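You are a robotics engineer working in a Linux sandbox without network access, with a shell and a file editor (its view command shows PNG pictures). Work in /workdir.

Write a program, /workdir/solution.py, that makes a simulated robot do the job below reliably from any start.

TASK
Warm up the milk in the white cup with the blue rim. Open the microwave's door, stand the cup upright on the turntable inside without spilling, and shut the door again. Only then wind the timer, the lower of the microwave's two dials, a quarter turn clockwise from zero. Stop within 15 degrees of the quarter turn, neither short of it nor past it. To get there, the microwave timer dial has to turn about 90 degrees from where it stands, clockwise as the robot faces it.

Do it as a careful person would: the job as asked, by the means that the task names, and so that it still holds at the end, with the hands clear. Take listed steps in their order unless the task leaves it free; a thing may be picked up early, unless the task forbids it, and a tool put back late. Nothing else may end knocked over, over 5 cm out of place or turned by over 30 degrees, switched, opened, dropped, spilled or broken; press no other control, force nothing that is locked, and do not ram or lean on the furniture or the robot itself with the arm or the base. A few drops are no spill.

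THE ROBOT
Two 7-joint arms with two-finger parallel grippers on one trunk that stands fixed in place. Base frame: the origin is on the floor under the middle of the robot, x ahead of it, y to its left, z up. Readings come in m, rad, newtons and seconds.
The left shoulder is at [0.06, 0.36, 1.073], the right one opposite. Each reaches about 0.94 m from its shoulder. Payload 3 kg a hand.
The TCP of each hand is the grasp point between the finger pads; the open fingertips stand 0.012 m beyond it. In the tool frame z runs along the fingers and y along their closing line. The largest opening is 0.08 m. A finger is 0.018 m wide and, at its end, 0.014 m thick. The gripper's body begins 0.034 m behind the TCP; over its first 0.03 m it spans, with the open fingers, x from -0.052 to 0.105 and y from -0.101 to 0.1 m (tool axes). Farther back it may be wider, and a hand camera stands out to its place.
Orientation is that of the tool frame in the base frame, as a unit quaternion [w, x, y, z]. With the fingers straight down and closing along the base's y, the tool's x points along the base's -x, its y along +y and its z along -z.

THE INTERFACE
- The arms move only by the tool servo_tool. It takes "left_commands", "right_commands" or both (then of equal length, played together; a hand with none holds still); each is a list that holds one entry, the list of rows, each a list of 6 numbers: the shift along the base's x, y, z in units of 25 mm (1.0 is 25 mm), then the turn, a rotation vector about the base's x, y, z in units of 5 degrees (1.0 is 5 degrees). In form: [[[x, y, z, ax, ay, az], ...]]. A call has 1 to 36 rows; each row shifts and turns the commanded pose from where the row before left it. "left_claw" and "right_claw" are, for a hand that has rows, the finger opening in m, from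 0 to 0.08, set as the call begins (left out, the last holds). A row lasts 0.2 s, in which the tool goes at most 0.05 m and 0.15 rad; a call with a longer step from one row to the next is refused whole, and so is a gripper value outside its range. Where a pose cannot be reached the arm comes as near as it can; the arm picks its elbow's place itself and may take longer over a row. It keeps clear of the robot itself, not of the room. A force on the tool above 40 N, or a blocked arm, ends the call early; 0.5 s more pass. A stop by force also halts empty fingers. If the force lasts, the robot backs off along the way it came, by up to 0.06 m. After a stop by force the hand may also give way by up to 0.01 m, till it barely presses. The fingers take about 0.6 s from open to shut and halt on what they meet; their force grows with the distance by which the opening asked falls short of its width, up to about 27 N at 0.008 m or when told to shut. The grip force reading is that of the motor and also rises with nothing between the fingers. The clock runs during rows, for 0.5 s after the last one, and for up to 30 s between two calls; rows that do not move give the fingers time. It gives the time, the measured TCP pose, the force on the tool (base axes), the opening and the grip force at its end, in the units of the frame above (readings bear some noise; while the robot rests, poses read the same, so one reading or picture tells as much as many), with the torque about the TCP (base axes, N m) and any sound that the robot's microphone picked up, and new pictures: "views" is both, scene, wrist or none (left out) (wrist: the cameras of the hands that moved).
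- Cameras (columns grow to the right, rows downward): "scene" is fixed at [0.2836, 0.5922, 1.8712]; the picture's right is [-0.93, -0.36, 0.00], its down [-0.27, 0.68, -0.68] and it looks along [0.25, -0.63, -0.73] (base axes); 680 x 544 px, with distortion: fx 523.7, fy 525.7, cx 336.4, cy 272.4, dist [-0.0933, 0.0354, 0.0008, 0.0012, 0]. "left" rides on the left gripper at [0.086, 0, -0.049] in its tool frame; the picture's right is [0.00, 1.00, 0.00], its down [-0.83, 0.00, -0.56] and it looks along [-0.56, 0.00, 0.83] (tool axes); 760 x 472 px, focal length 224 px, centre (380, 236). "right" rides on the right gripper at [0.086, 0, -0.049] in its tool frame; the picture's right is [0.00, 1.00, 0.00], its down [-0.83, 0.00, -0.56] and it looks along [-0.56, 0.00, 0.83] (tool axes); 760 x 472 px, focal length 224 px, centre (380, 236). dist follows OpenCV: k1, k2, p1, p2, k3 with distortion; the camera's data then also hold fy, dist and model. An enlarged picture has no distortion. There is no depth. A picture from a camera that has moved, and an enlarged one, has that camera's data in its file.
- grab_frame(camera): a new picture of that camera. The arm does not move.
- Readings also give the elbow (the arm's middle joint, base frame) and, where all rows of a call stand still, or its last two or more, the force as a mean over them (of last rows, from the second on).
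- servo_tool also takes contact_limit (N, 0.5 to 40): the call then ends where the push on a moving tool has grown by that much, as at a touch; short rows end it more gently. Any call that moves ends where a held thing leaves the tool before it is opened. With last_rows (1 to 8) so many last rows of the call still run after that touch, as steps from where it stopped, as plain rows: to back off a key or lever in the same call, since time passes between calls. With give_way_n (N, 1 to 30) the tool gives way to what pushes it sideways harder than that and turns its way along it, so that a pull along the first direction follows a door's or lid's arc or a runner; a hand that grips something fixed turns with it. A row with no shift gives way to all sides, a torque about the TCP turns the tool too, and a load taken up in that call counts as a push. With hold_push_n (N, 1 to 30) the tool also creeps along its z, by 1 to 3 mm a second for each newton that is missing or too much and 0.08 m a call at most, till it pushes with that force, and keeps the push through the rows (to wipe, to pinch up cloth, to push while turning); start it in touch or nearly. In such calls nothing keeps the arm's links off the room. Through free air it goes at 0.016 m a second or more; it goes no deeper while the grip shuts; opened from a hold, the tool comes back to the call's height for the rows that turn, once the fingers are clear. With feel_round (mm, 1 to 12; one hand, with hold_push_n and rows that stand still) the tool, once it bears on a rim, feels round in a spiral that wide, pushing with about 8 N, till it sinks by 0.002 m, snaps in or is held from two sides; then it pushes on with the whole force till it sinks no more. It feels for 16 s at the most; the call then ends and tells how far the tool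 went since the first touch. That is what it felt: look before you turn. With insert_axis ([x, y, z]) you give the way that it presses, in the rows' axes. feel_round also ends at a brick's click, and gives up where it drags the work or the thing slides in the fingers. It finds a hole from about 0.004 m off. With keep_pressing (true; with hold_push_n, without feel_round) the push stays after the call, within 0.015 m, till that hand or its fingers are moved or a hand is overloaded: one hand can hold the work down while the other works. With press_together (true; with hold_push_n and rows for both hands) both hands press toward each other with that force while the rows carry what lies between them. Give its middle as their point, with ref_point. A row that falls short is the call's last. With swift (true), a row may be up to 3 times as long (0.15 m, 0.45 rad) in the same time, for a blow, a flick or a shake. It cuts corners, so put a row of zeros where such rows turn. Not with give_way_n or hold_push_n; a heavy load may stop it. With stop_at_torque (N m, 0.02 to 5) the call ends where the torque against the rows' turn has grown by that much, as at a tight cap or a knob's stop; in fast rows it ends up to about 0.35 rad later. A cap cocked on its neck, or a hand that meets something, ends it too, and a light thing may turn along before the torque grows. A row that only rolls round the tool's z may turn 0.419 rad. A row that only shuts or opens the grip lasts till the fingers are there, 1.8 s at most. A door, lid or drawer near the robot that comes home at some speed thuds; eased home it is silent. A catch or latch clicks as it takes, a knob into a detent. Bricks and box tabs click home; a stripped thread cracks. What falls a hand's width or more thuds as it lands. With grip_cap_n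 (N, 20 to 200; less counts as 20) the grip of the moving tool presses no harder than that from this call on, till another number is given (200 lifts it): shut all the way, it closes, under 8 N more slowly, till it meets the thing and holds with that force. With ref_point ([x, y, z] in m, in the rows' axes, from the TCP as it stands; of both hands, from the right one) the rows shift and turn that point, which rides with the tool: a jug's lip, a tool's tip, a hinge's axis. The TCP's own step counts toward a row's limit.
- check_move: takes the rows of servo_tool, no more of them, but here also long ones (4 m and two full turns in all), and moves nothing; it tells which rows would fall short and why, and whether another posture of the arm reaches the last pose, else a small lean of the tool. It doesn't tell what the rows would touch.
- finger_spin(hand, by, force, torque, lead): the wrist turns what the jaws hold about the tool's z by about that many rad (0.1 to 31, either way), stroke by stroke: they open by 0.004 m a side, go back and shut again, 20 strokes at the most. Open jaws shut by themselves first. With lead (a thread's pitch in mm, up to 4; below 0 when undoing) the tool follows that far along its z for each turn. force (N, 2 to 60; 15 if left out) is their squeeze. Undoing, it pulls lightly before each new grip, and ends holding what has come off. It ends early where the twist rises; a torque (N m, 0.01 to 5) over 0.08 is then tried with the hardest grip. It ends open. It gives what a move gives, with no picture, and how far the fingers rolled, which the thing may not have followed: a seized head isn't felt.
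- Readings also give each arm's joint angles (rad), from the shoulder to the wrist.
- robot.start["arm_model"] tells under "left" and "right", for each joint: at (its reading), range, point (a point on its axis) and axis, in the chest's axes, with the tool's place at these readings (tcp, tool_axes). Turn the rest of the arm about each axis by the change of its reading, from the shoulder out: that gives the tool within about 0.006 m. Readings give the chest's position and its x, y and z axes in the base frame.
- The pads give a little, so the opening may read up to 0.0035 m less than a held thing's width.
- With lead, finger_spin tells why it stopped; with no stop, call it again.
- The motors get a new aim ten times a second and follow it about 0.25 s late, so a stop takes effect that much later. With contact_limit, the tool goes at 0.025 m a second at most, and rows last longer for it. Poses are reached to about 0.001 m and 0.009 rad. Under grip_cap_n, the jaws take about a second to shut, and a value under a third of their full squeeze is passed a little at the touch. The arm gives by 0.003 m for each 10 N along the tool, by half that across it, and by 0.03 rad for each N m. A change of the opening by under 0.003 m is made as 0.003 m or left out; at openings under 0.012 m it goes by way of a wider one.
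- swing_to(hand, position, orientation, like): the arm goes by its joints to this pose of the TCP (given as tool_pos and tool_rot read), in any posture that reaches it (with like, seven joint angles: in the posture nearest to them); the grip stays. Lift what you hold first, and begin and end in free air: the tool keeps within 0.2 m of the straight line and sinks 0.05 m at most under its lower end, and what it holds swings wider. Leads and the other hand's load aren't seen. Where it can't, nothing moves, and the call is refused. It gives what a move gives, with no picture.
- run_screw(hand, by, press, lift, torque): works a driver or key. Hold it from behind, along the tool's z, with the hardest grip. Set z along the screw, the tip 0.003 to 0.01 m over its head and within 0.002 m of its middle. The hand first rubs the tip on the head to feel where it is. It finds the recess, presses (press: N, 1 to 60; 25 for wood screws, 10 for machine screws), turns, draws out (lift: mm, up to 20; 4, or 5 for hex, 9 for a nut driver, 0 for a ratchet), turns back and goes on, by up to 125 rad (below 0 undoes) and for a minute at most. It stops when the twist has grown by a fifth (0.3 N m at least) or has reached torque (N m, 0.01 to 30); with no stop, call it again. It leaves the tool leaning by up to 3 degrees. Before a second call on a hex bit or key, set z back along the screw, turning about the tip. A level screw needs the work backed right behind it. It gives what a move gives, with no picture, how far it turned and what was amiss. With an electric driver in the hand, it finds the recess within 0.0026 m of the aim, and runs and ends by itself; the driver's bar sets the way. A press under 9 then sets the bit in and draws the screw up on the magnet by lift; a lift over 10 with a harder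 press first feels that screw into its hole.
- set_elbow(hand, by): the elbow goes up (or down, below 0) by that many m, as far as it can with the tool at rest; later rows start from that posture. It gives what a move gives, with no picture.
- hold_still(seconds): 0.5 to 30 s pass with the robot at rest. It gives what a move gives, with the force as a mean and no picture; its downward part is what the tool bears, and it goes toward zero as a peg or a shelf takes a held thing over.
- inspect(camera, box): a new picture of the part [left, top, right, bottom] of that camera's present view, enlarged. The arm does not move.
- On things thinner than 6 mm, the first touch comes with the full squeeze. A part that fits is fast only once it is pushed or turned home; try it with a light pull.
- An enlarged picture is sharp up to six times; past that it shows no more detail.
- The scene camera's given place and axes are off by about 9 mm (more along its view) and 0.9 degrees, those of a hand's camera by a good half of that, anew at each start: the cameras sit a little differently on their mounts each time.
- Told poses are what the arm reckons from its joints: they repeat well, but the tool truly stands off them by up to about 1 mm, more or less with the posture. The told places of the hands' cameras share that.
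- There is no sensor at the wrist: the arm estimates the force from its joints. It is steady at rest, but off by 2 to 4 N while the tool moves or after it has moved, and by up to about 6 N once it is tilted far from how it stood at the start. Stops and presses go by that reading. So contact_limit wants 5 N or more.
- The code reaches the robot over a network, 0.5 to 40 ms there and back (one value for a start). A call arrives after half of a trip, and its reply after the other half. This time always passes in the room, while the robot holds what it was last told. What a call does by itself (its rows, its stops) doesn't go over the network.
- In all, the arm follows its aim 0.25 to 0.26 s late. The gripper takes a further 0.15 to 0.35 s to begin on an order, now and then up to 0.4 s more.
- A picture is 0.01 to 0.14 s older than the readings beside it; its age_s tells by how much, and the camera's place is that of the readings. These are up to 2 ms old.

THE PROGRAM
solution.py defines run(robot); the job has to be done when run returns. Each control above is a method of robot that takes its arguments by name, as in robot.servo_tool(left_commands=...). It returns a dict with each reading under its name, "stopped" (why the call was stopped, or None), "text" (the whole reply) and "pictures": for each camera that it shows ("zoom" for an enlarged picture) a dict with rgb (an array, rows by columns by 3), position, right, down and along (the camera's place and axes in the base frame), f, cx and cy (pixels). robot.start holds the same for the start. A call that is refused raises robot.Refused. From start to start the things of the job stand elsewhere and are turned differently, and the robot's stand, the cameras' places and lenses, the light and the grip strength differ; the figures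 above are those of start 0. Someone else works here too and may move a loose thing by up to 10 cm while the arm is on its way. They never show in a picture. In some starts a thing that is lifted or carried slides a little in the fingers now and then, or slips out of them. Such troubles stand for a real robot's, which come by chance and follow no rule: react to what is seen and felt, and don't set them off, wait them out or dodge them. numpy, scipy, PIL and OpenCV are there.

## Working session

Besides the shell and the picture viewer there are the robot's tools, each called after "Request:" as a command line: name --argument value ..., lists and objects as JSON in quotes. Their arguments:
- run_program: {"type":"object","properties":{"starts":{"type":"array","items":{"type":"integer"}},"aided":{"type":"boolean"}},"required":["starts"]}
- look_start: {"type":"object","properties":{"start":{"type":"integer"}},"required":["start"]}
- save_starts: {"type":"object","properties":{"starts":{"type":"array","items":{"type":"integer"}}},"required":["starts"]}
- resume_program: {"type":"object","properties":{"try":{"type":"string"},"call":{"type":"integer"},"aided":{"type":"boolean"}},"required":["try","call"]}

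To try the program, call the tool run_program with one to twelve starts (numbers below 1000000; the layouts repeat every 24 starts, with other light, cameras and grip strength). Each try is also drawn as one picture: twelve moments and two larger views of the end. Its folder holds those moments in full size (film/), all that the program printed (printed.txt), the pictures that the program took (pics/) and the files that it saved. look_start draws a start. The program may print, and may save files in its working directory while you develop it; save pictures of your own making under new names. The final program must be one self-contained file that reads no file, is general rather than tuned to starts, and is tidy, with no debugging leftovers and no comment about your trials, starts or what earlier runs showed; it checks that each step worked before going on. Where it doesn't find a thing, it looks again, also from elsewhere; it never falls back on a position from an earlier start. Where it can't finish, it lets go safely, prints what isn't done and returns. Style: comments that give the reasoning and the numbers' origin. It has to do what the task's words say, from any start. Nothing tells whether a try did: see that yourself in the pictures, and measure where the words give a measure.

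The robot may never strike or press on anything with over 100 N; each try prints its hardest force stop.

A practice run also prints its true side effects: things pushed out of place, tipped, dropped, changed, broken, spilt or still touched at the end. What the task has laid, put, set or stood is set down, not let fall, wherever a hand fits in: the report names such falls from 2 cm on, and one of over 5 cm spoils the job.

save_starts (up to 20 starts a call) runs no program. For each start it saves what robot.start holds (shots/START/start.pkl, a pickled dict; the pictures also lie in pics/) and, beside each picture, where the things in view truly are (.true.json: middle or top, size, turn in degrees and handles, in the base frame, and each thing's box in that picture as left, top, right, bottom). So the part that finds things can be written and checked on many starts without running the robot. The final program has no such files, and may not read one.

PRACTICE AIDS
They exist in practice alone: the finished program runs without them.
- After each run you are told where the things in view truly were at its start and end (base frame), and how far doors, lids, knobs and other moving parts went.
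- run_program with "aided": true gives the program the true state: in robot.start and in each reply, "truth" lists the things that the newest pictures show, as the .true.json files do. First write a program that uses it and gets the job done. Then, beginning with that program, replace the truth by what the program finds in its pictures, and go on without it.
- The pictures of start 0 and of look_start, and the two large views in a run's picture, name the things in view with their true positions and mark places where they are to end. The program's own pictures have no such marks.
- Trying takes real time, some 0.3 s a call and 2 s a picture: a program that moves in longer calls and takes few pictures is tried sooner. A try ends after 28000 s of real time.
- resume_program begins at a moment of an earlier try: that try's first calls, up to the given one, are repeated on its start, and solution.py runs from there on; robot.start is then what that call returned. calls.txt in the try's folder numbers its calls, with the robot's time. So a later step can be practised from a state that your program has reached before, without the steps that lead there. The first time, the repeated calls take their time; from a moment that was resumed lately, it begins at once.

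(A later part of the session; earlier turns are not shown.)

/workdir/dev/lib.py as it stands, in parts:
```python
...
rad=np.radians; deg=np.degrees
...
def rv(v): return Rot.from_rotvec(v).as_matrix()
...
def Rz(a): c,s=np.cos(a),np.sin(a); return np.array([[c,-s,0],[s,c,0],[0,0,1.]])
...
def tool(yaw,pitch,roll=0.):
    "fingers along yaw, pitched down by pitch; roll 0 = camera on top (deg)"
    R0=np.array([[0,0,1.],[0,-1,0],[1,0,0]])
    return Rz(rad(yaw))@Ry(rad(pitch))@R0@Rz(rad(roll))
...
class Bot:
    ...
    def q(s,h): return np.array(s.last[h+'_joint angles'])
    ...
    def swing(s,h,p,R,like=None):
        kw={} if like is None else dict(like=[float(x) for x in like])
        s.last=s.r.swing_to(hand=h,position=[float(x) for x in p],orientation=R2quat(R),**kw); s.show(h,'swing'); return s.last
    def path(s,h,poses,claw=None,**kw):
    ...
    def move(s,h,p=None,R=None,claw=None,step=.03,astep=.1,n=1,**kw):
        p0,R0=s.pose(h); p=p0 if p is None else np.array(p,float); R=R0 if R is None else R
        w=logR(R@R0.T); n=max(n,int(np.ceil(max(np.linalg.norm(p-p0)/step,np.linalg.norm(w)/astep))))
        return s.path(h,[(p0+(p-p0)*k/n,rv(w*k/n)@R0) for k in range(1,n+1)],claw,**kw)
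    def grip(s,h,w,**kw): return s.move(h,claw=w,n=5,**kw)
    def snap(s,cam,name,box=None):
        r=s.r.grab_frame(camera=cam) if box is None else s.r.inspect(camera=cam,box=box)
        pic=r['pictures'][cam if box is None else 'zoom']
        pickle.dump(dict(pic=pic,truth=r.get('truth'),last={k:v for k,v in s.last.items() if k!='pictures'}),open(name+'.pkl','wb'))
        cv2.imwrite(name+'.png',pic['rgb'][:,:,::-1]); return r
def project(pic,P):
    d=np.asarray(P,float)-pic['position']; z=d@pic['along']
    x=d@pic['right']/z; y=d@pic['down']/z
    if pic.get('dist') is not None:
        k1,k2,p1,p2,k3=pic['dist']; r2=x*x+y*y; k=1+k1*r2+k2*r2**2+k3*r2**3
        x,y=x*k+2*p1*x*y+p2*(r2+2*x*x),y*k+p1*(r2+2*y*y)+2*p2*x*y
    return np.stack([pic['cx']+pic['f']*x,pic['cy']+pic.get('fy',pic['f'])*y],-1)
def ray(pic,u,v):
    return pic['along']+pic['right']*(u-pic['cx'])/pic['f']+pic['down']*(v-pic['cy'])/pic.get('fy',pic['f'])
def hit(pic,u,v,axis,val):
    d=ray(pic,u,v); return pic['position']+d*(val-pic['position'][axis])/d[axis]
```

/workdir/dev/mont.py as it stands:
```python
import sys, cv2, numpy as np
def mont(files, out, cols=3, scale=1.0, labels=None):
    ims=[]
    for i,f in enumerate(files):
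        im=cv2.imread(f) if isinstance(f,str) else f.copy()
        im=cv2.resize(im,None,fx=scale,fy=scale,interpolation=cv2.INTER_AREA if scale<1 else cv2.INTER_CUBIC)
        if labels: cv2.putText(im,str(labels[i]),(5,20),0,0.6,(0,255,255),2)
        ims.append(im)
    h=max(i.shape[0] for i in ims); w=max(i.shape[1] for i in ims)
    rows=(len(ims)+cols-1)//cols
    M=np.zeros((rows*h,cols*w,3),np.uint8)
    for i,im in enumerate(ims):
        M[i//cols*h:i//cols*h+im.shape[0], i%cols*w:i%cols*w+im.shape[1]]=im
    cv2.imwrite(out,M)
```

View /workdir/dev/m1.png

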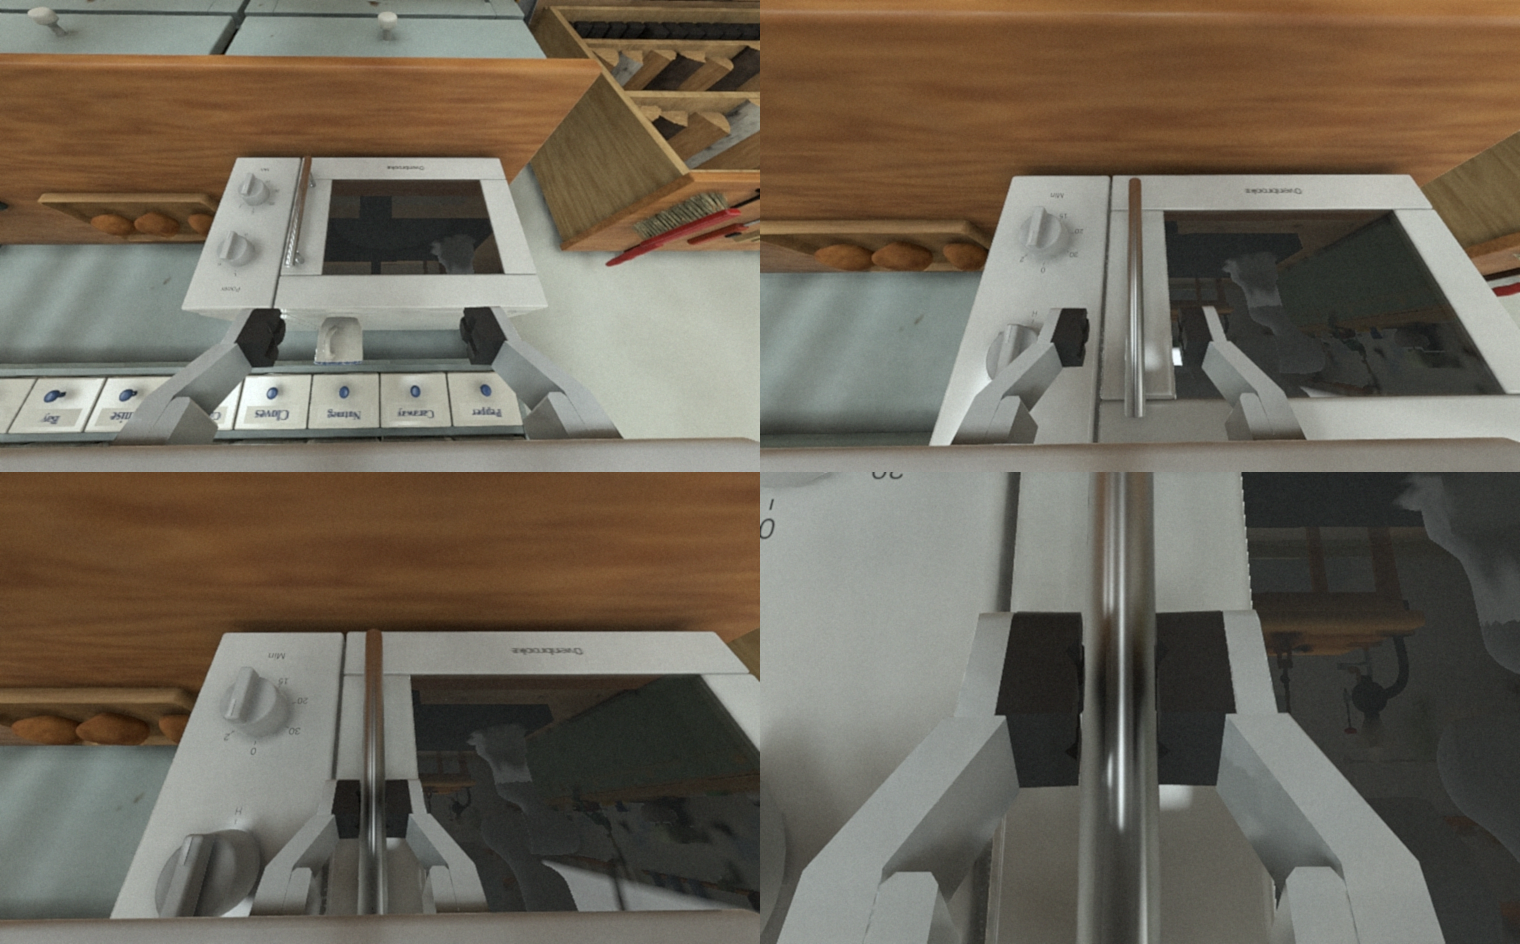

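```bash
cd /workdir; python3 -c "
import sys; sys.path.insert(0,'dev')
from lib import *
L=lambda n,r='003':pickle.load(open(f'runs/{r}_start0/{n}.pkl','rb'))['pic']
p=L('a1')
print('bar',hit(p,374,78,0,.654),hit(p,374,274,0,.654))
print('front',[hit(p,u,v,0,.692) for u,v in ((574,9),(481,274),(128,273),(413,4),(397,274))])
print('win',[hit(p,u,v,0,.694) for u,v in ((24,74),(342,78),(349,245),(141,244))])
print('dials',hit(p,477,125,0,.684),hit(p,454,224,0,.684))
p=L('a2')
print('bar',hit(p,429,305,0,.654),hit(p,415,414,0,.654),'posts',hit(p,421,296,0,.692),hit(p,412,378,0,.692))
print('front',[hit(p,u,v,0,.692) for u,v in ((99,244),(560,245),(505,399),(448,243))])
p=L('b0','004')
print('front',[hit(p,u,v,0,.692) for u,v in ((237,158),(499,158),(546,306),(183,308))])
print('win',[hit(p,u,v,0,.694) for u,v in ((333,180),(480,180),(504,274),(322,274))])
print('counter edge',hit(p,300,57,2,.875),hit(p,596,60,2,.875))
"
cat > dev/e2.py <<'E'
def run(robot):
    b=Bot(robot); h='left'
    piv=np.array([.692,.218,1.07])
    def pose(a,rel=0,pitch=55): return piv+Rz(-rad(a))@np.array([-.038,-.317,0]), tool(-a+rel,pitch,180)
    p,R=pose(0)
    b.move(h,p+[-.15,0.1,.15],R)
    b.move(h,p+[-.06,0,.03],R,claw=.04)
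    b.move(h,p,R,step=.01,contact_limit=10)
    b.grip(h,0)
    b.snap(h,'b2')
    for a0,a1,st in ((0,.5,.25),(.5,1,.25),(1,2,.5),(2,6,1),(6,30,3),(30,60,4),(60,92,4)):
        r=b.path(h,[pose(a) for a in np.arange(a0+st,a1+.01,st)]); print(r['text'].split('chest axes')[1][50:])
        if r['stopped']: return
    b.grip(h,.05)
    p,R=pose(92)
    b.move(h,p+[0,.05,.05]); b.move(h,p+[0,.1,.25])
    r=b.snap('scene','s2')
    b.swing('right',[.5,-.12,1.2],tool(0,0),[0.34,-0.3,0.35,2.4,-2.2,0.96,-0.5])
    b.move('right',[.55,-.02,1.0],tool(0,-10))
    r=b.snap('right','c0')
    b.move('right',[.62,0.03,.94],tool(0,-15))
    b.snap('right','c1')
    b.move('right',[.58,-.12,.96],tool(10,-15))
    b.snap('right','c2')
    b.move('right',[.6,-.0,1.1],tool(0,10))
    b.snap('right','c3')
E
cat dev/lib.py dev/e2.py > solution.py
```

```text
bar [ 0.654  -0.0954  1.089 ] [ 0.654  -0.0926  0.91  ]
front [array([ 0.692 , -0.2365,  1.1294]), array([ 0.692 , -0.2356,  0.8735]), array([0.692 , 0.2404, 0.8752]), array([ 0.692 , -0.1226,  1.132 ]), array([ 0.692 , -0.1223,  0.8735])]
win [array([0.694 , 0.1884, 1.0925]), array([ 0.694 , -0.0685,  1.0898]), array([ 0.694 , -0.0609,  0.9207]), array([0.694 , 0.1963, 0.9222])]
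dials [ 0.684  -0.1829  1.0565] [ 0.684  -0.1815  0.9571]
bar [ 0.654  -0.0971  1.0785] [ 0.654  -0.0955  0.8993] posts [ 0.692  -0.0975  1.058 ] [ 0.692  -0.0959  0.9126]
front [array([0.692 , 0.2354, 1.1251]), array([ 0.692 , -0.2358,  1.1233]), array([ 0.692 , -0.2397,  0.8627]), array([ 0.692 , -0.1199,  1.1257])]
front [array([ 0.692 , -0.2438,  0.8824]), array([0.692 , 0.207 , 0.8806]), array([0.692 , 0.2089, 1.1268]), array([ 0.692 , -0.2414,  1.13  ])]
win [array([ 0.694 , -0.0751,  0.9279]), array([0.694 , 0.1661, 0.927 ]), array([0.694 , 0.1675, 1.0854]), array([ 0.694 , -0.0751,  1.086 ])]
counter edge [ 0.5449 -0.0899  0.875 ] [0.5468 0.25   0.875 ]
```

Request:
run_program --starts '[0]'

```text
start 0: the program ran to its end; ended at 38 s after 25 calls; force stops 0; side effects: none; picture: runs/005_start0/film.png
truly, at the start (base frame, m): microwave door middle [0.706, 0.046, 1.001], turned to 0.0 degrees (shut 0.0, open 100.0); coffee cup middle [0.762, -0.054, 1.16], turned -172.0 degrees; microwave timer dial middle [0.678, -0.184, 0.957], turned to 0.0 degrees (shut 0.0, open 300.0); microwave power dial middle [0.678, -0.184, 1.054], turned to 180.0 degrees (shut 0.0, open 180.0)
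truly, at the end (base frame, m): microwave door middle [0.52, 0.209, 1.001], turned to 91.8 degrees (shut 0.0, open 100.0); coffee cup middle [0.762, -0.054, 1.16], turned -172.0 degrees; microwave plate top [0.872, 0.037, 0.912], turned -90.0 degrees; microwave timer dial middle [0.678, -0.184, 0.957], turned to 0.0 degrees (shut 0.0, open 300.0); microwave power dial middle [0.678, -0.184, 1.054], turned to 180.0 degrees (shut 0.0, open 180.0); microwave turntable middle [0.872, 0.037, 0.908], turned to 0.0 degrees (shut 0.0, open 90.0); nutmeg drawer middle [0.933, -0.053, 1.245], slid to 0.0 (shut 0.0, open 0.117); caraway drawer middle [0.933, 0.069, 1.245], slid to 0.0 (shut 0.0, open 0.117); spice tin lid middle [0.938, -0.053, 1.255], turned -90.0 degrees; cloves drawer middle [0.933, -0.175, 1.245], slid to 0.0 (shut 0.0, open 0.117); pepper drawer middle [0.933, 0.191, 1.245], slid to 0.0 (shut 0.0, open 0.117); paprika drawer middle [0.933, -0.053, 1.34], slid to 0.0 (shut 0.0, open 0.117); ginger drawer middle [0.933, 0.069, 1.34], slid to 0.0 (shut 0.0, open 0.117); dresser left drawer middle [0.746, 0.02, 0.708], slid to 0.0 (shut 0.0, open 0.328); spice tin lid middle [0.938, 0.191, 1.255], turned -90.0 degrees; allspice drawer middle [0.933, -0.175, 1.34], slid to 0.0 (shut 0.0, open 0.117)
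truly, parts that move: microwave door turns from 0 (shut) to 100 (open) degrees: 0 at the start, 0 to 91.8 on the way, 91.8 at the end; microwave timer dial turns from 0 (shut) to 300 (open) degrees: 0 at the start, 0 to 0 on the way, 0 at the end; microwave power dial turns from 0 (shut) to 180 (open) degrees: 180 at the start, 180 to 180 on the way, 180 at the end; nutmeg drawer slides from 0 (shut) to 117 (open) mm: 0 at the start, 0 to 0 on the way, 0 at the end; caraway drawer slides from 0 (shut) to 117 (open) mm: 0 at the start, 0 to 0 on the way, 0 at the end; paprika drawer slides from 0 (shut) to 117 (open) mm: 0 at the start, 0 to 0 on the way, 0 at the end; microwave turntable turns from 0 (shut) to 90 (open) degrees: 0 at the start, 0 to 0 on the way, 0 at the end; cloves drawer slides from 0 (shut) to 117 (open) mm: 0 at the start, 0 to 0 on the way, 0 at the end
gap 0.012 27.2 stop None None
1, -0.0001, 1.0]]
servo t 11.6 left [0.6493, -0.0984, 1.0698] q [0.363, 0.449, 0.414, 1.637, -0.85, 0.761, 1.22] F [4.9, -1.5, -1.7] T [-0.08, -0.2, 0.04] gap 0.012 27.4 stop None None
1, -0.0001, 1.0]]
servo t 12.5 left [0.6424, -0.0975, 1.0698] q [0.354, 0.429, 0.421, 1.669, -0.845, 0.74, 1.208] F [5.8, -2.2, -2.8] T [0.07, 0.03, -0.03] gap 0.012 26.8 stop None None
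1, -0.0001, 1.0]]
servo t 14.6 left [0.6202, -0.0931, 1.0696] q [0.326, 0.361, 0.442, 1.772, -0.827, 0.677, 1.171] F [2.8, -0.2, -1.0] T [0.04, 0.25, -0.04] gap 0.012 27.1 stop None None
0.0, 1.0]]
servo t 16.7 left [0.5008, -0.0375, 1.0699] q [0.178, -0.058, 0.538, 2.36, -0.346, 0.241, 0.503] F [3.5, -1.4, -5.7] T [0.1, 0.25, -0.05] gap 0.012 27.1 stop None None
3, -0.0001, 1.0]]
servo t 18.6 left [0.4032, 0.0819, 1.0699] q [0.764, -0.525, -0.073, 2.798, 0.473, 0.319, -0.728] F [5.2, 1.4, -5.2] T [-0.24, -0.01, 0.06] gap 0.0118 26.6 stop None None
3, -0.0002, 1.0]]
servo t 20.7 left [0.3764, 0.2666, 1.0699] q [0.642, -0.86, -0.62, 2.808, 0.178, 1.002, -1.515] F [6.8, -2.4, -6.9] T [-0.27, 0.07, -0.07] gap 0.0118 26.6 stop None None
0.0, 1.0]]
servo t 24.0 left [0.3763, 0.2662, 1.0685] q [0.639, -0.855, -0.614, 2.81, 0.178, 0.997, -1.506] F [-0.6, -0.4, 0.2] T [-0.09, 0.16, 0.07] gap 0.0499 0.1 stop None None
servo t 25.1 left [0.3761, 0.3185, 1.1233] q [0.564, -0.92, -0.635, 2.674, 0.12, 1.223, -1.517] F [-0.4, -0.4, 0.6] T [-0.08, 0.09, 0.02] gap 0.0499 0.1 stop None None
servo t 27.0 left [0.3773, 0.3666, 1.3192] q [0.625, -0.848, -0.588, 2.114, 0.171, 1.684, -1.391] F [0.3, -0.6, -1.3] T [-0.11, 0.12, -0.01] gap 0.0499 0.0 stop None None
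swing t 30.7 right [0.4999, -0.1199, 1.1993] q [0.443, -0.503, 0.185, 2.601, -2.159, 0.75, -0.723] F [3.5, -0.2, -0.8] T [0.36, -0.26, -0.12] gap 0.08 0.1 stop None None
servo t 32.9 right [0.5504, -0.02, 1.0004] q [0.513, 0.298, 0.339, 2.405, -2.349, 1.501, -0.396] F [4.0, 2.0, -2.2] T [0.27, -0.48, -0.4] gap 0.08 0.2 stop None None
servo t 34.3 right [0.6204, 0.0299, 0.94] q [0.557, 0.658, 0.269, 2.068, -2.468, 1.613, -0.41] F [3.9, 2.1, -0.6] T [0.32, -0.33, -0.4] gap 0.08 0.1 stop None None
servo t 36.1 right [0.5795, -0.1199, 0.9601] q [0.419, 0.342, 0.138, 2.555, -2.794, 1.613, -0.133] F [4.5, 4.4, -2.4] T [0.43, -0.4, -0.62] gap 0.08 0.1 stop None None
servo t 38.0 right [0.6004, -0.0001, 1.1001] q [0.466, 0.091, 0.253, 2.176, -2.066, 0.834, -0.771] F [1.9, 3.0, -0.7] T [0.14, -0.19, -0.46] gap 0.08 0.0 stop None None
```

```bash
cd /workdir/runs/005_start0; cut -c1-300 printed.txt | head -8;  python3 -c "
import sys; sys.path.insert(0,'/workdir/dev')
from mont import mont
mont(['c0.png','c1.png','c2.png','c3.png','b2.png','s2.png'],'/workdir/dev/m1.png',2,1.0)
"
```

```text
servo t 2.5 left [0.5039, 0.0021, 1.22] q [0.311, -0.239, 0.422, 2.094, -0.41, 0.848, 0.956] F [1.7, -1.0, -0.4] T [0.16, 0.19, 0.14] gap 0.08 0.0 stop None None
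servo t 4.4 left [0.5939, -0.0999, 1.1008] q [0.363, 0.298, 0.461, 1.768, -0.801, 0.799, 1.264] F [1.7, 0.3, -1.7] T [-0.04, 0.12, 0.07] gap 0.04 0.1 stop None None
servo t 7.7 left [0.6538, -0.0989, 1.0695] q [0.372, 0.464, 0.408, 1.616, -0.857, 0.773, 1.23] F [1.0, 0.1, -1.3] T [0.03, 0.07, 0.02] gap 0.04 0.0 stop None None
servo t 9.8 left [0.654, -0.0989, 1.0698] q [0.372, 0.463, 0.408, 1.616, -0.857, 0.773, 1.232] F [1.5, -0.4, -2.6] T [0.12, 0.12, 0.15] gap 0.012 26.6 stop None None
servo t 10.7 left [0.6524, -0.0987, 1.0699] q [0.368, 0.457, 0.41, 1.623, -0.853, 0.77, 1.229] F [4.6, -3.3, -2.9] T [0.27, 0.04, -0.01] gap 0.012 27.2 stop None None
1, -0.0001, 1.0]]
servo t 11.6 left [0.6493, -0.0984, 1.0698] q [0.363, 0.449, 0.414, 1.637, -0.85, 0.761, 1.22] F [4.9, -1.5, -1.7] T [-0.08, -0.2, 0.04] gap 0.012 27.4 stop None None
1, -0.0001, 1.0]]
```

View /workdir/dev/m1.png

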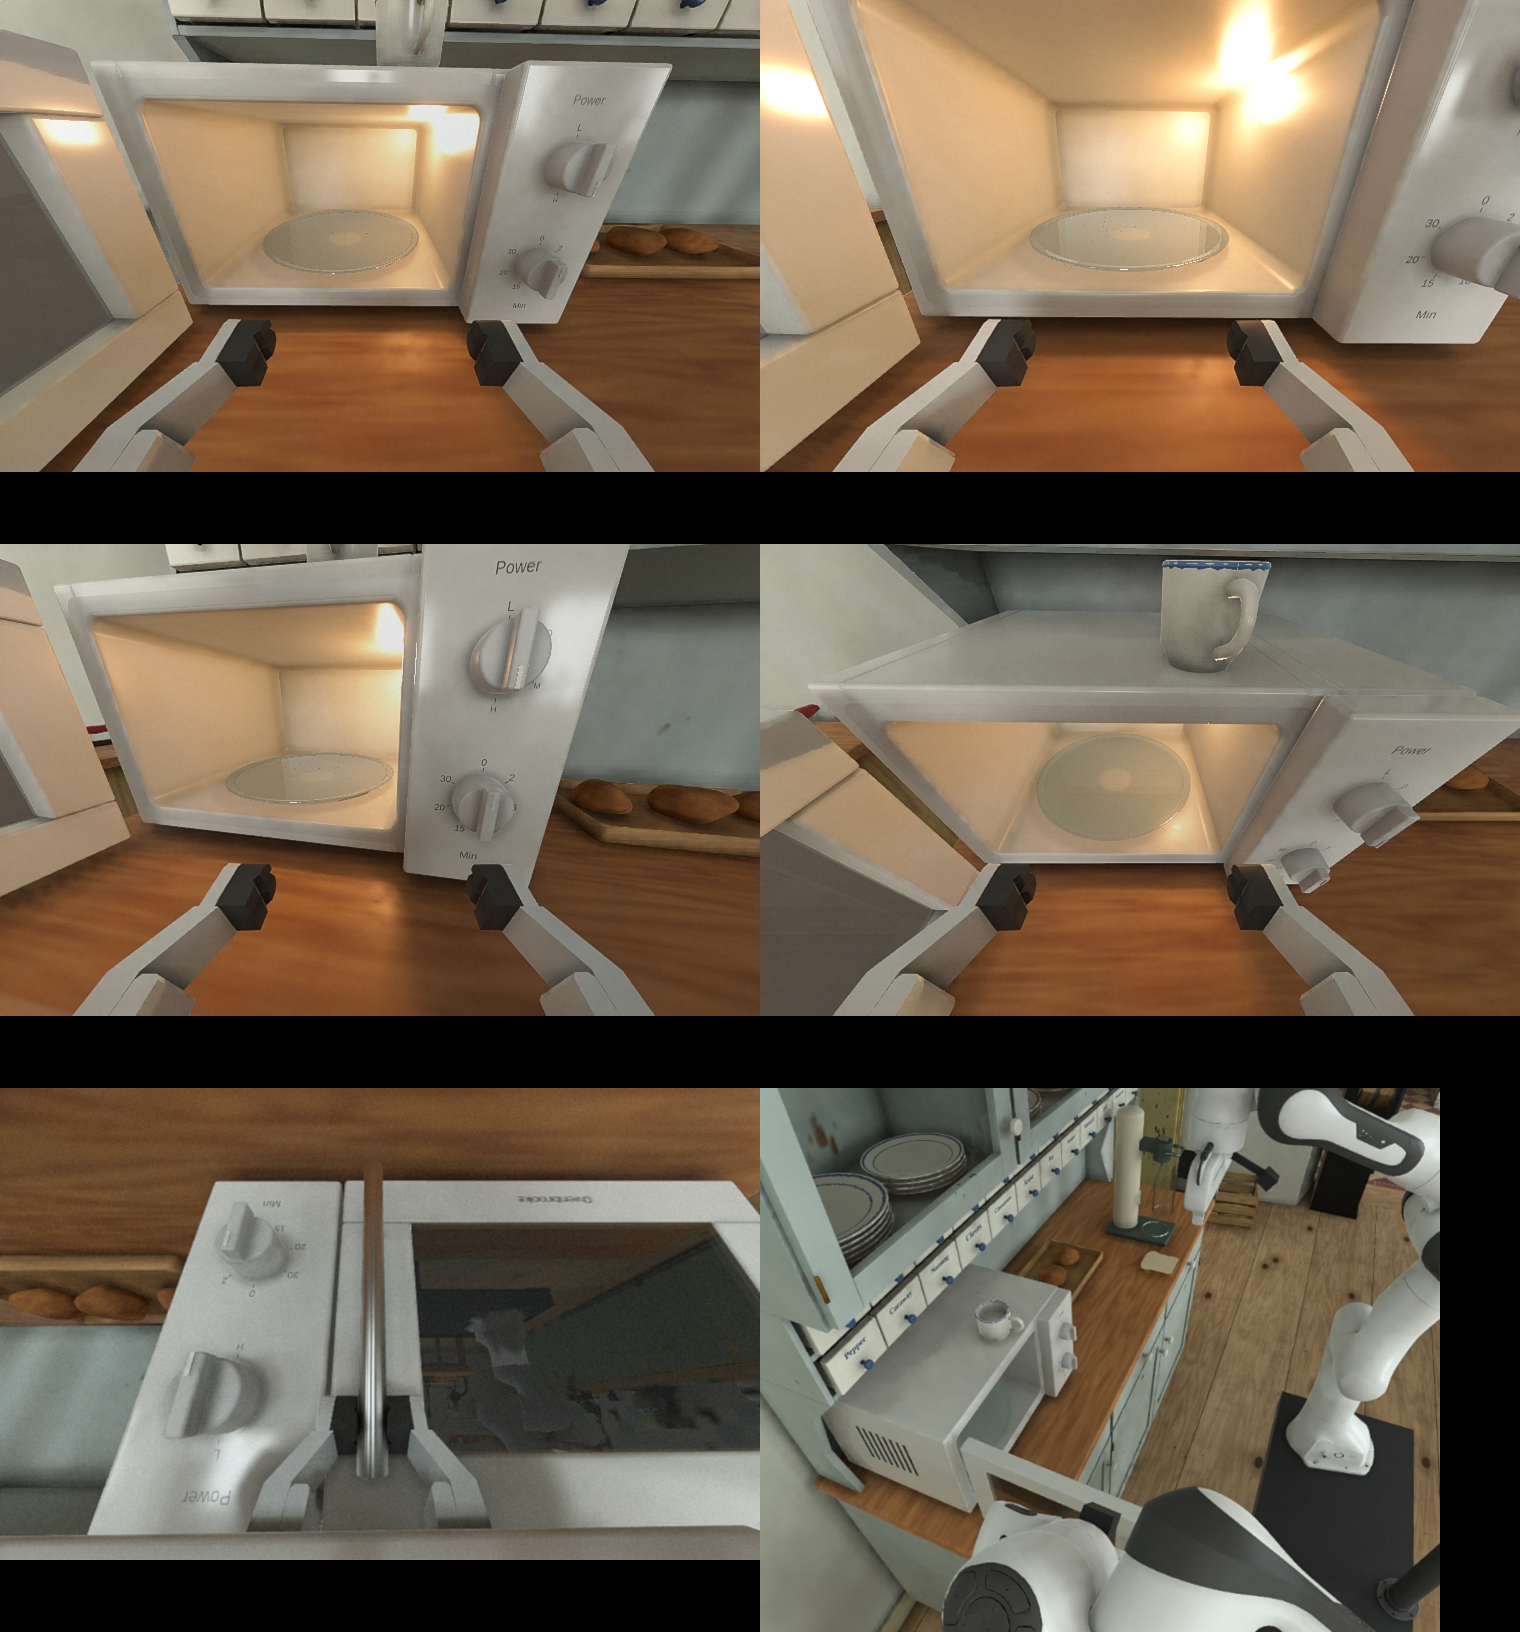

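```bash
cd /workdir
cat > dev/ba.py <<'E'
import sys; sys.path.insert(0,'/workdir/dev')
from lib import *
from scipy.optimize import least_squares
import glob, itertools
def corr(pic,m):
    "m: rotvec + shift in camera axes"
    C=np.stack([pic['right'],pic['down'],pic['along']],1)
    u,_,vt=np.linalg.svd(C); C=u@vt
    C2=C@rv(m[:3]); q=dict(pic); q['position']=pic['position']+C@m[3:6]
    q['right'],q['down'],q['along']=C2.T
    return q
def calib(files):
    pics=[pickle.load(open(f,'rb'))['pic'] for f in files]
    sift=cv2.SIFT_create(contrastThreshold=0.01); K=[]
    for p in pics:
        g=cv2.cvtColor(p['rgb'],cv2.COLOR_RGB2GRAY); k,d=sift.detectAndCompute(g,None); K.append((np.array([x.pt for x in k])-.25,d))
    M=[]
    for i,j in itertools.combinations(range(len(pics)),2):
        if np.linalg.norm(pics[i]['position']-pics[j]['position'])<.03: continue
        ms=cv2.BFMatcher().knnMatch(K[i][1],K[j][1],k=2)
        g=[(a.queryIdx,a.trainIdx) for a,b in ms if a.distance<.7*b.distance]
        if not g: continue
        g=np.array(g); a,b=K[i][0][g[:,0]],K[j][0][g[:,1]]
        ok=np.linalg.norm(a-b,axis=1)>3
        M.append((i,j,a[ok],b[ok]))
    def res(m,M):
        P=[corr(p,m) for p in pics]; out=[]
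        for i,j,a,b in M:
            ra=np.array([ray(P[i],*x) for x in a+m[6]]).reshape(-1,3); rb=np.array([ray(P[j],*x) for x in b+m[6]]).reshape(-1,3)
            t=P[j]['position']-P[i]['position']; n=np.cross(t,ra); n2=np.cross(t,rb)
            out.append((n*rb).sum(1)/np.sqrt((n*n).sum(1)+(n2*n2).sum(1))*224)
        return out
    m=np.zeros(7)
    for th in (6,2,1):
        M=[(i,j,a[abs(r)<th],b[abs(r)<th]) for (i,j,a,b),r in zip(M,res(m,M))]
        s=least_squares(lambda m:np.r_[np.concatenate(res(m,M)),m[:3]/.02,m[3:6]/.02,m[6]*100],m,loss='soft_l1',f_scale=.3); m=s.x
        print(len(s.fun),np.std(s.fun),deg(m[:3]),m[3:],np.sqrt(np.diag(np.linalg.inv(s.jac.T@s.jac)))*.3)
    return m
def tri(obs):
    A=np.zeros((3,3)); b=np.zeros(3)
    for p,u,v in obs:
        d=ray(p,u,v); d/=np.linalg.norm(d); Q=np.eye(3)-np.outer(d,d); A+=Q; b+=Q@p['position']
    X=np.linalg.solve(A,b); return X,[float(np.linalg.norm(project(p,X)-[u,v]).round(1)) for p,u,v in obs]
if __name__=='__main__':
    F=[f'runs/003_start0/{n}.pkl' for n in 'a0 a1 a1z a1z2 a2 a2z a3'.split()]+[f'runs/00{r}_start0/c{n}.pkl' for r in (4,5) for n in range(4)]
    m=calib(F); np.save('dev/m_right0.npy',m)
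E
python3 dev/ba.py
```

```text
1033 1.707387237394081 [ 0.0481  0.5308 -0.4487] [ 0.0024 -0.0005  0.0061  0.0003] [0.0006 0.0007 0.0004 0.0004 0.0004 0.0003 0.003 ]
893 0.67571176859617 [ 0.0623  0.6148 -0.4526] [ 0.0025 -0.0006  0.0074  0.0004] [0.0005 0.0007 0.0004 0.0004 0.0004 0.0002 0.003 ]
761 0.4403548376527028 [ 0.0647  0.6282 -0.4213] [ 0.0025 -0.0006  0.0076  0.0005] [0.0005 0.0007 0.0004 0.0004 0.0004 0.0002 0.0031]
```

```bash
cd /workdir; sed -i 's/for x in k\])-.25/for x in k])+.25/' dev/ba.py; python3 dev/ba.py; cat > dev/ov.py <<'E'
import sys; sys.path.insert(0,'/workdir/dev')
from ba import *
from mont import mont
def load(f,m): return corr(pickle.load(open(f,'rb'))['pic'],m)
def draw(p,lines,sc=2,crop=None):
    im=cv2.resize(p['rgb'][:,:,::-1],None,fx=sc,fy=sc,interpolation=cv2.INTER_CUBIC)
    for L in lines:
        L=np.array(L,float); 
        L=np.concatenate([np.linspace(a,b,6) for a,b in zip(L[:-1],L[1:])])
        L=L[(L-p['position'])@p['along']>.02]
        if len(L)<2: continue
        uv=project(p,L)*sc-.5
        cv2.polylines(im,[np.round(uv*16).astype(np.int32)],False,(255,0,255),1,cv2.LINE_AA,4)
    if crop: im=im[crop[1]*sc:crop[3]*sc,crop[0]*sc:crop[2]*sc]
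    return im
def rectx(x,y0,y1,z0,z1): return [(x,y0,z0),(x,y1,z0),(x,y1,z1),(x,y0,z1),(x,y0,z0)]
def circz(x,y,z,r): return [(x+r*np.cos(a),y+r*np.sin(a),z) for a in np.linspace(0,2*np.pi,40)]
def circx(x,y,z,r): return [(x,y+r*np.cos(a),z+r*np.sin(a)) for a in np.linspace(0,2*np.pi,40)]
E
python3 -c "
import sys; sys.path.insert(0,'dev')
from ov import *
m=np.load('dev/m_right0.npy')
c=[load(f'runs/005_start0/c{n}.pkl',m) for n in range(4)]
o=lambda n,u,v:(c[n],u,v)
print('open TL',tri([o(0,138,98),o(2,88,614-544),o(3,885-760,722-544)]))
print('open TR',tri([o(0,482,104),o(2,408,600-544),o(3,1283-760,725-544)]))
print('open BL',tri([o(0,197,290),o(1,944-760,291),o(2,147,812-544),o(3,999-760,854-544)]))
print('open BR',tri([o(0,452,292),o(1,1303-760,294),o(3,1216-760,854-544)]))
print('back TL',tri([o(0,283,124),o(1,1055-760,104),o(2,278,666-544)]))
print('back TR',tri([o(0,419,126),o(1,1213-760,104)]))
print('body TL',tri([o(0,91,61),o(2,54,586-544),o(3,808-760,685-544)]))
print('panel TL',tri([o(0,526,61),o(3,1351-760,714-544)]))
print('panel BL',tri([o(0,469,322),o(1,1341-760,343),o(2,404,872-544)]))
print('panel BR',tri([o(0,558,324),o(1,1477-760,344)]))
print('frame BR',tri([o(0,458,306),o(1,1313-760,318),o(2,401,852-544)]))
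L=[rectx(.721,-.104,.18,.893,1.097),circz(.872,.037,.912,.0985),circz(.872,.037,.912,.1225),rectx(.692,-.24,-.127,.875,1.13)]
mont([draw(c[0],L,2,(60,30,700,350)),draw(c[3],L,2,(20,0,660,350))],'dev/m1.png',1)
"
```

```text
1032 1.7063700616571134 [ 0.1083  0.5052 -0.4213] [ 0.0021 -0.0012  0.0063 -0.0002] [0.0006 0.0007 0.0004 0.0004 0.0004 0.0003 0.003 ]
894 0.68121653760103 [ 0.1249  0.5818 -0.4213] [ 0.0022 -0.0011  0.0076 -0.0001] [0.0006 0.0006 0.0004 0.0004 0.0004 0.0002 0.003 ]
761 0.4322218849542396 [ 0.1315  0.5894 -0.401 ] [ 0.0021 -0.0014  0.0077  0.0001] [0.0006 0.0006 0.0004 0.0004 0.0004 0.0003 0.003 ]
open TL (array([0.7216, 0.184 , 1.1034]), [2.2, 2.0, 1.7])
open TR (array([ 0.7269, -0.1161,  1.1018]), [0.8, 3.8, 3.3])
open BL (array([0.7209, 0.1921, 0.9   ]), [5.8, 5.3, 4.8, 5.2])
open BR (array([ 0.7241, -0.115 ,  0.898 ]), [2.2, 2.5, 2.5])
back TL (array([1.0035, 0.1711, 1.0971]), [1.4, 0.8, 1.1])
back TR (array([ 0.9816, -0.0997,  1.0949]), [1.4, 1.6])
body TL (array([0.7243, 0.2156, 1.1289]), [1.2, 1.1, 0.4])
panel TL (array([ 0.6961, -0.1296,  1.1258]), [0.4, 0.5])
panel BL (array([ 0.6912, -0.1284,  0.8782]), [0.9, 0.9, 0.6])
panel BR (array([ 0.6907, -0.234 ,  0.8765]), [0.5, 1.0])
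frame BR (array([ 0.7147, -0.1231,  0.8819]), [0.7, 0.4, 0.9])
```

View /workdir/dev/m1.png

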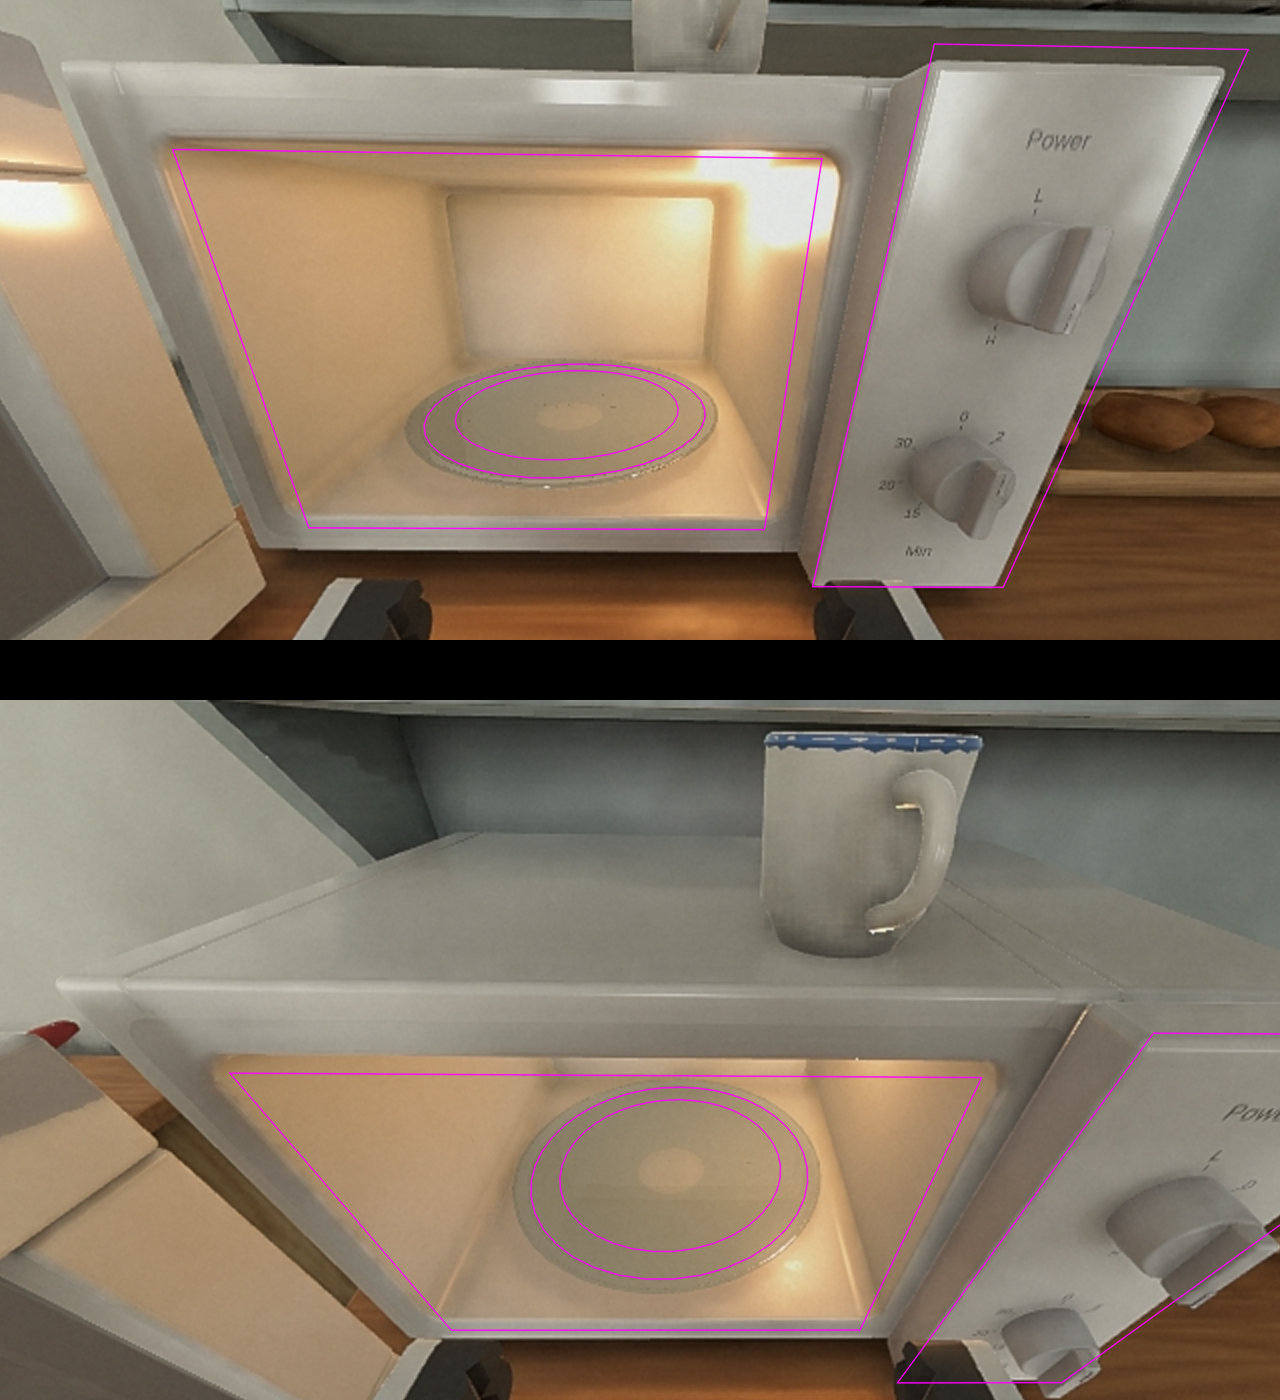

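```bash
cd /workdir
python3 -c "
import sys; sys.path.insert(0,'dev')
from ov import *
m=np.load('dev/m_right0.npy')
a0,a2,a3,a2z=[load(f'runs/003_start0/{n}.pkl',m) for n in ('a0','a2','a3','a2z')]
print('knob nutmeg',tri([(a0,336,116),(a2,377.5,124.5),(a2z,370,301)]))
print('knob pepper',tri([(a0,183,113),(a2,211,122)]))
print('knob paprika',tri([(a0,329,38),(a2,378,43)]))
print('nutmeg TL',tri([(a0,301,76),(a2z,183,116)]))
print('nutmeg BR',tri([(a0,374,130),(a2z,545,384)]))
print('shelf bottom',tri([(a0,174,134),(a2,190,149)]))
cv2.imwrite('dev/m1.png',draw(a3,[],1))
c=[load(f'runs/005_start0/c{n}.pkl',m) for n in range(4)]
print('shelf corner',tri([(c[0],172,35),(a0,165,129)]))
"
```

```text
knob nutmeg (array([ 0.87  , -0.0521,  1.2397]), [0.3, 0.4, 2.6])
knob pepper (array([0.8778, 0.2008, 1.2398]), [0.1, 0.1])
knob paprika (array([ 0.8693, -0.0519,  1.3356]), [0.3, 0.3])
nutmeg TL (array([0.9098, 0.008 , 1.2943]), [1.8, 8.3])
nutmeg BR (array([ 0.8931, -0.1136,  1.216 ]), [0.2, 0.9])
shelf bottom (array([0.953 , 0.2993, 1.1951]), [2.6, 2.7])
shelf corner (array([0.9242, 0.2849, 1.2078]), [1.3, 1.0])
```

View /workdir/dev/m1.png

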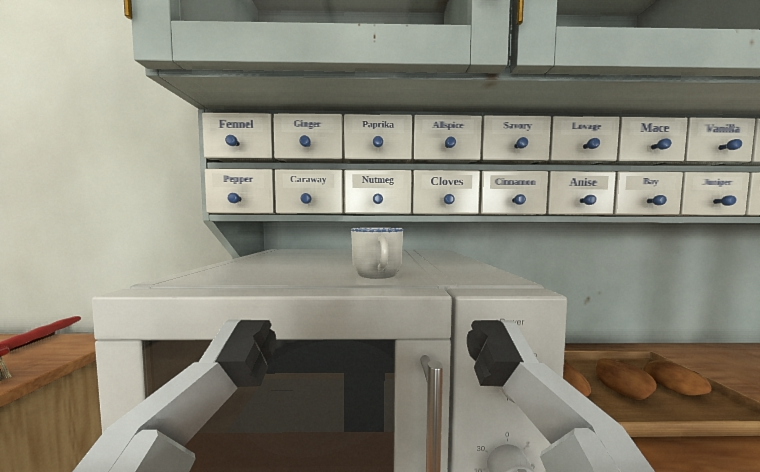

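```bash
cd /workdir; cat >> dev/lib.py <<'E'
def zoombox(pic,P,half):
    u,v=project(pic,P); w=half*760/472
    u=np.clip(u,w,760-w); v=np.clip(v,half,472-half)
    return [int(u-w),int(v-half),int(u+w),int(v+half)]
E
cat > dev/e3.py <<'E'
def run(robot):
    b=Bot(robot); h='right'
    def look(name,*zs):
        pic=b.snap(h,name)['pictures'][h]
        for i,(P,half) in enumerate(zs): b.snap(h,f'{name}z{i}',zoombox(pic,np.array(P),half))
    cup=[.762,-.054,1.16]; dial=[.675,-.184,.957]
    b.move(h,[.58,-.3,1.25],tool(20,50,180)); look('d0',(cup,45))
    b.move(h,[.70,-.33,1.24],tool(70,45,180)); look('d1',(cup,45),([.87,-.05,1.25],90))
    b.move(h,[.66,-.33,1.40],tool(70,45,180)); look('d2',(cup,45))
    b.move(h,[.66,-.05,1.36],tool(0,70,180)); look('d3',(cup,45))
    b.move(h,[.58,-.1,1.36],tool(0,30,180)); look('d4')
    b.move(h,[.55,-.184,1.03],tool(0,45,180)); look('d5',(dial,45))
    b.move(h,[.62,-.30,1.02],tool(50,45,180)); look('d6',(dial,55),([.654,-.099,1.06],60))
    b.move(h,[.45,-.25,1.25],tool(70,45,180))
    b.move(h,[.45,-.14,1.33],tool(90,35,180))
    b.move('left',[.45,.12,1.22],tool(0,90,180)); look('h0',([.42,.12,1.27],100))
    b.move('left',[.45,.12,1.22],tool(-45,90,180)); look('h1',([.42,.12,1.27],100))
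    b.move('left',[.45,.12,1.22],tool(-90,90,180)); look('h2',([.45,.12,1.27],120))
    b.move('left',[.45,.12,1.22],tool(0,90,180));
    b.move('left',[.45,.12,1.22],tool(80,90,180)); look('h3',([.45,.12,1.27],120))
E
cat dev/lib.py dev/e3.py > solution.py
```

```text
(no output)
```

Request:
run_program --starts '[0]'

```text
start 0: the program ran to its end; ended at 36 s after 37 calls; force stops 0; side effects: none; picture: runs/006_start0/film.png
truly, at the start (base frame, m): microwave door middle [0.706, 0.046, 1.001], turned to 0.0 degrees (shut 0.0, open 100.0); coffee cup middle [0.762, -0.054, 1.16], turned -172.0 degrees; microwave timer dial middle [0.678, -0.184, 0.957], turned to 0.0 degrees (shut 0.0, open 300.0); microwave power dial middle [0.678, -0.184, 1.054], turned to 180.0 degrees (shut 0.0, open 180.0)
truly, at the end (base frame, m): microwave door middle [0.706, 0.046, 1.001], turned to 0.0 degrees (shut 0.0, open 100.0); coffee cup middle [0.762, -0.054, 1.16], turned -172.0 degrees; microwave timer dial middle [0.678, -0.184, 0.957], turned to 0.0 degrees (shut 0.0, open 300.0); microwave power dial middle [0.678, -0.184, 1.054], turned to 180.0 degrees (shut 0.0, open 180.0)
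truly, parts that move: microwave door turns from 0 (shut) to 100 (open) degrees: 0 at the start, 0 to 0 on the way, 0 at the end; microwave timer dial turns from 0 (shut) to 300 (open) degrees: 0 at the start, 0 to 0 on the way, 0 at the end; microwave power dial turns from 0 (shut) to 180 (open) degrees: 180 at the start, 180 to 180 on the way, 180 at the end; cinnamon drawer slides from 0 (shut) to 117 (open) mm: 0 at the start, 0 to 0 on the way, 0 at the end; savory drawer slides from 0 (shut) to 117 (open) mm: 0 at the start, 0 to 0 on the way, 0 at the end; anise drawer slides from 0 (shut) to 117 (open) mm: 0 at the start, 0 to 0 on the way, 0 at the end; cloves drawer slides from 0 (shut) to 117 (open) mm: 0 at the start, 0 to 0 on the way, 0 at the end; lovage drawer slides from 0 (shut) to 117 (open) mm: 0 at the start, 0 to 0 on the way, 0 at the end
servo t 2.3 right [0.5795, -0.3007, 1.2501] q [0.225, -0.464, -0.12, 2.337, 0.185, 0.592, -0.367] F [1.1, 0.1, -0.1] T [0.08, 0.03, -0.22] gap 0.08 0.0 stop None None
servo t 4.9 right [0.7009, -0.3302, 1.2404] q [0.431, 0.159, -0.646, 1.618, 0.897, 1.367, -1.604] F [-0.3, 0.6, -1.8] T [0.25, -0.26, -0.14] gap 0.08 0.0 stop None None
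servo t 6.7 right [0.6594, -0.3298, 1.3995] q [0.382, 0.103, -0.634, 1.3, 0.836, 1.618, -1.363] F [1.4, 0.6, -1.9] T [0.17, 0.02, -0.13] gap 0.08 0.0 stop None None
servo t 9.9 right [0.6595, -0.051, 1.3604] q [0.784, 0.344, -0.375, 0.972, -0.019, 1.527, 0.449] F [1.4, -0.6, 1.0] T [0.24, 0.06, -0.1] gap 0.08 0.2 stop None None
servo t 11.8 right [0.5796, -0.099, 1.3599] q [0.822, -0.34, -0.241, 2.037, -0.974, 0.684, 1.091] F [2.9, -0.4, 0.6] T [0.14, 0.15, -0.07] gap 0.08 0.0 stop None None
servo t 14.8 right [0.55, -0.1848, 1.0304] q [0.614, -0.166, -0.356, 2.515, -1.546, 0.227, 1.695] F [2.5, 2.5, 1.2] T [0.1, 0.26, -0.33] gap 0.08 0.0 stop None None
servo t 18.4 right [0.6195, -0.2999, 1.0197] q [1.59, -1.119, -1.597, 2.37, -1.087, 0.464, -0.241] F [0.6, 1.6, -0.5] T [0.14, -0.16, -0.16] gap 0.08 0.0 stop None None
servo t 21.0 right [0.4499, -0.2496, 1.2496] q [1.401, -1.367, -0.859, 2.445, -0.6, 1.089, -0.377] F [1.6, 0.4, -2.0] T [0.18, -0.11, -0.15] gap 0.08 0.1 stop None None
servo t 22.5 right [0.4503, -0.1403, 1.3304] q [1.803, -1.3, -0.876, 2.206, -0.452, 1.058, -0.518] F [0.6, -2.6, -1.7] T [0.39, -0.12, -0.21] gap 0.08 0.0 stop None None
servo t 24.6 left [0.4496, 0.1203, 1.2203] q [0.358, -0.326, 0.164, 2.032, 0.052, 1.435, 0.506] F [0.0, -0.9, -1.4] T [0.03, 0.03, 0.07] gap 0.08 0.1 stop None None
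servo t 26.8 left [0.4496, 0.1203, 1.2201] q [0.456, -0.325, 0.08, 2.033, 0.026, 1.433, -0.264] F [0.2, 0.6, 0.1] T [-0.12, 0.08, 0.02] gap 0.08 0.0 stop None None
servo t 28.9 left [0.4497, 0.1202, 1.2201] q [0.55, -0.321, 0.002, 2.033, 0.0, 1.433, -1.016] F [0.0, -0.4, -0.2] T [-0.02, 0.02, 0.07] gap 0.08 0.0 stop None None
servo t 32.7 left [0.4498, 0.12, 1.2199] q [0.333, -0.332, 0.185, 2.039, 0.056, 1.426, 0.499] F [0.4, -0.3, -0.5] T [-0.08, 0.05, 0.06] gap 0.08 0.1 stop None None
servo t 36.0 left [0.45, 0.1202, 1.2201] q [0.169, -0.344, 0.321, 2.033, 0.105, 1.436, 1.861] F [-1.9, 0.7, 0.9] T [-0.14, -0.08, 0.09] gap 0.08 0.0 stop None None
```

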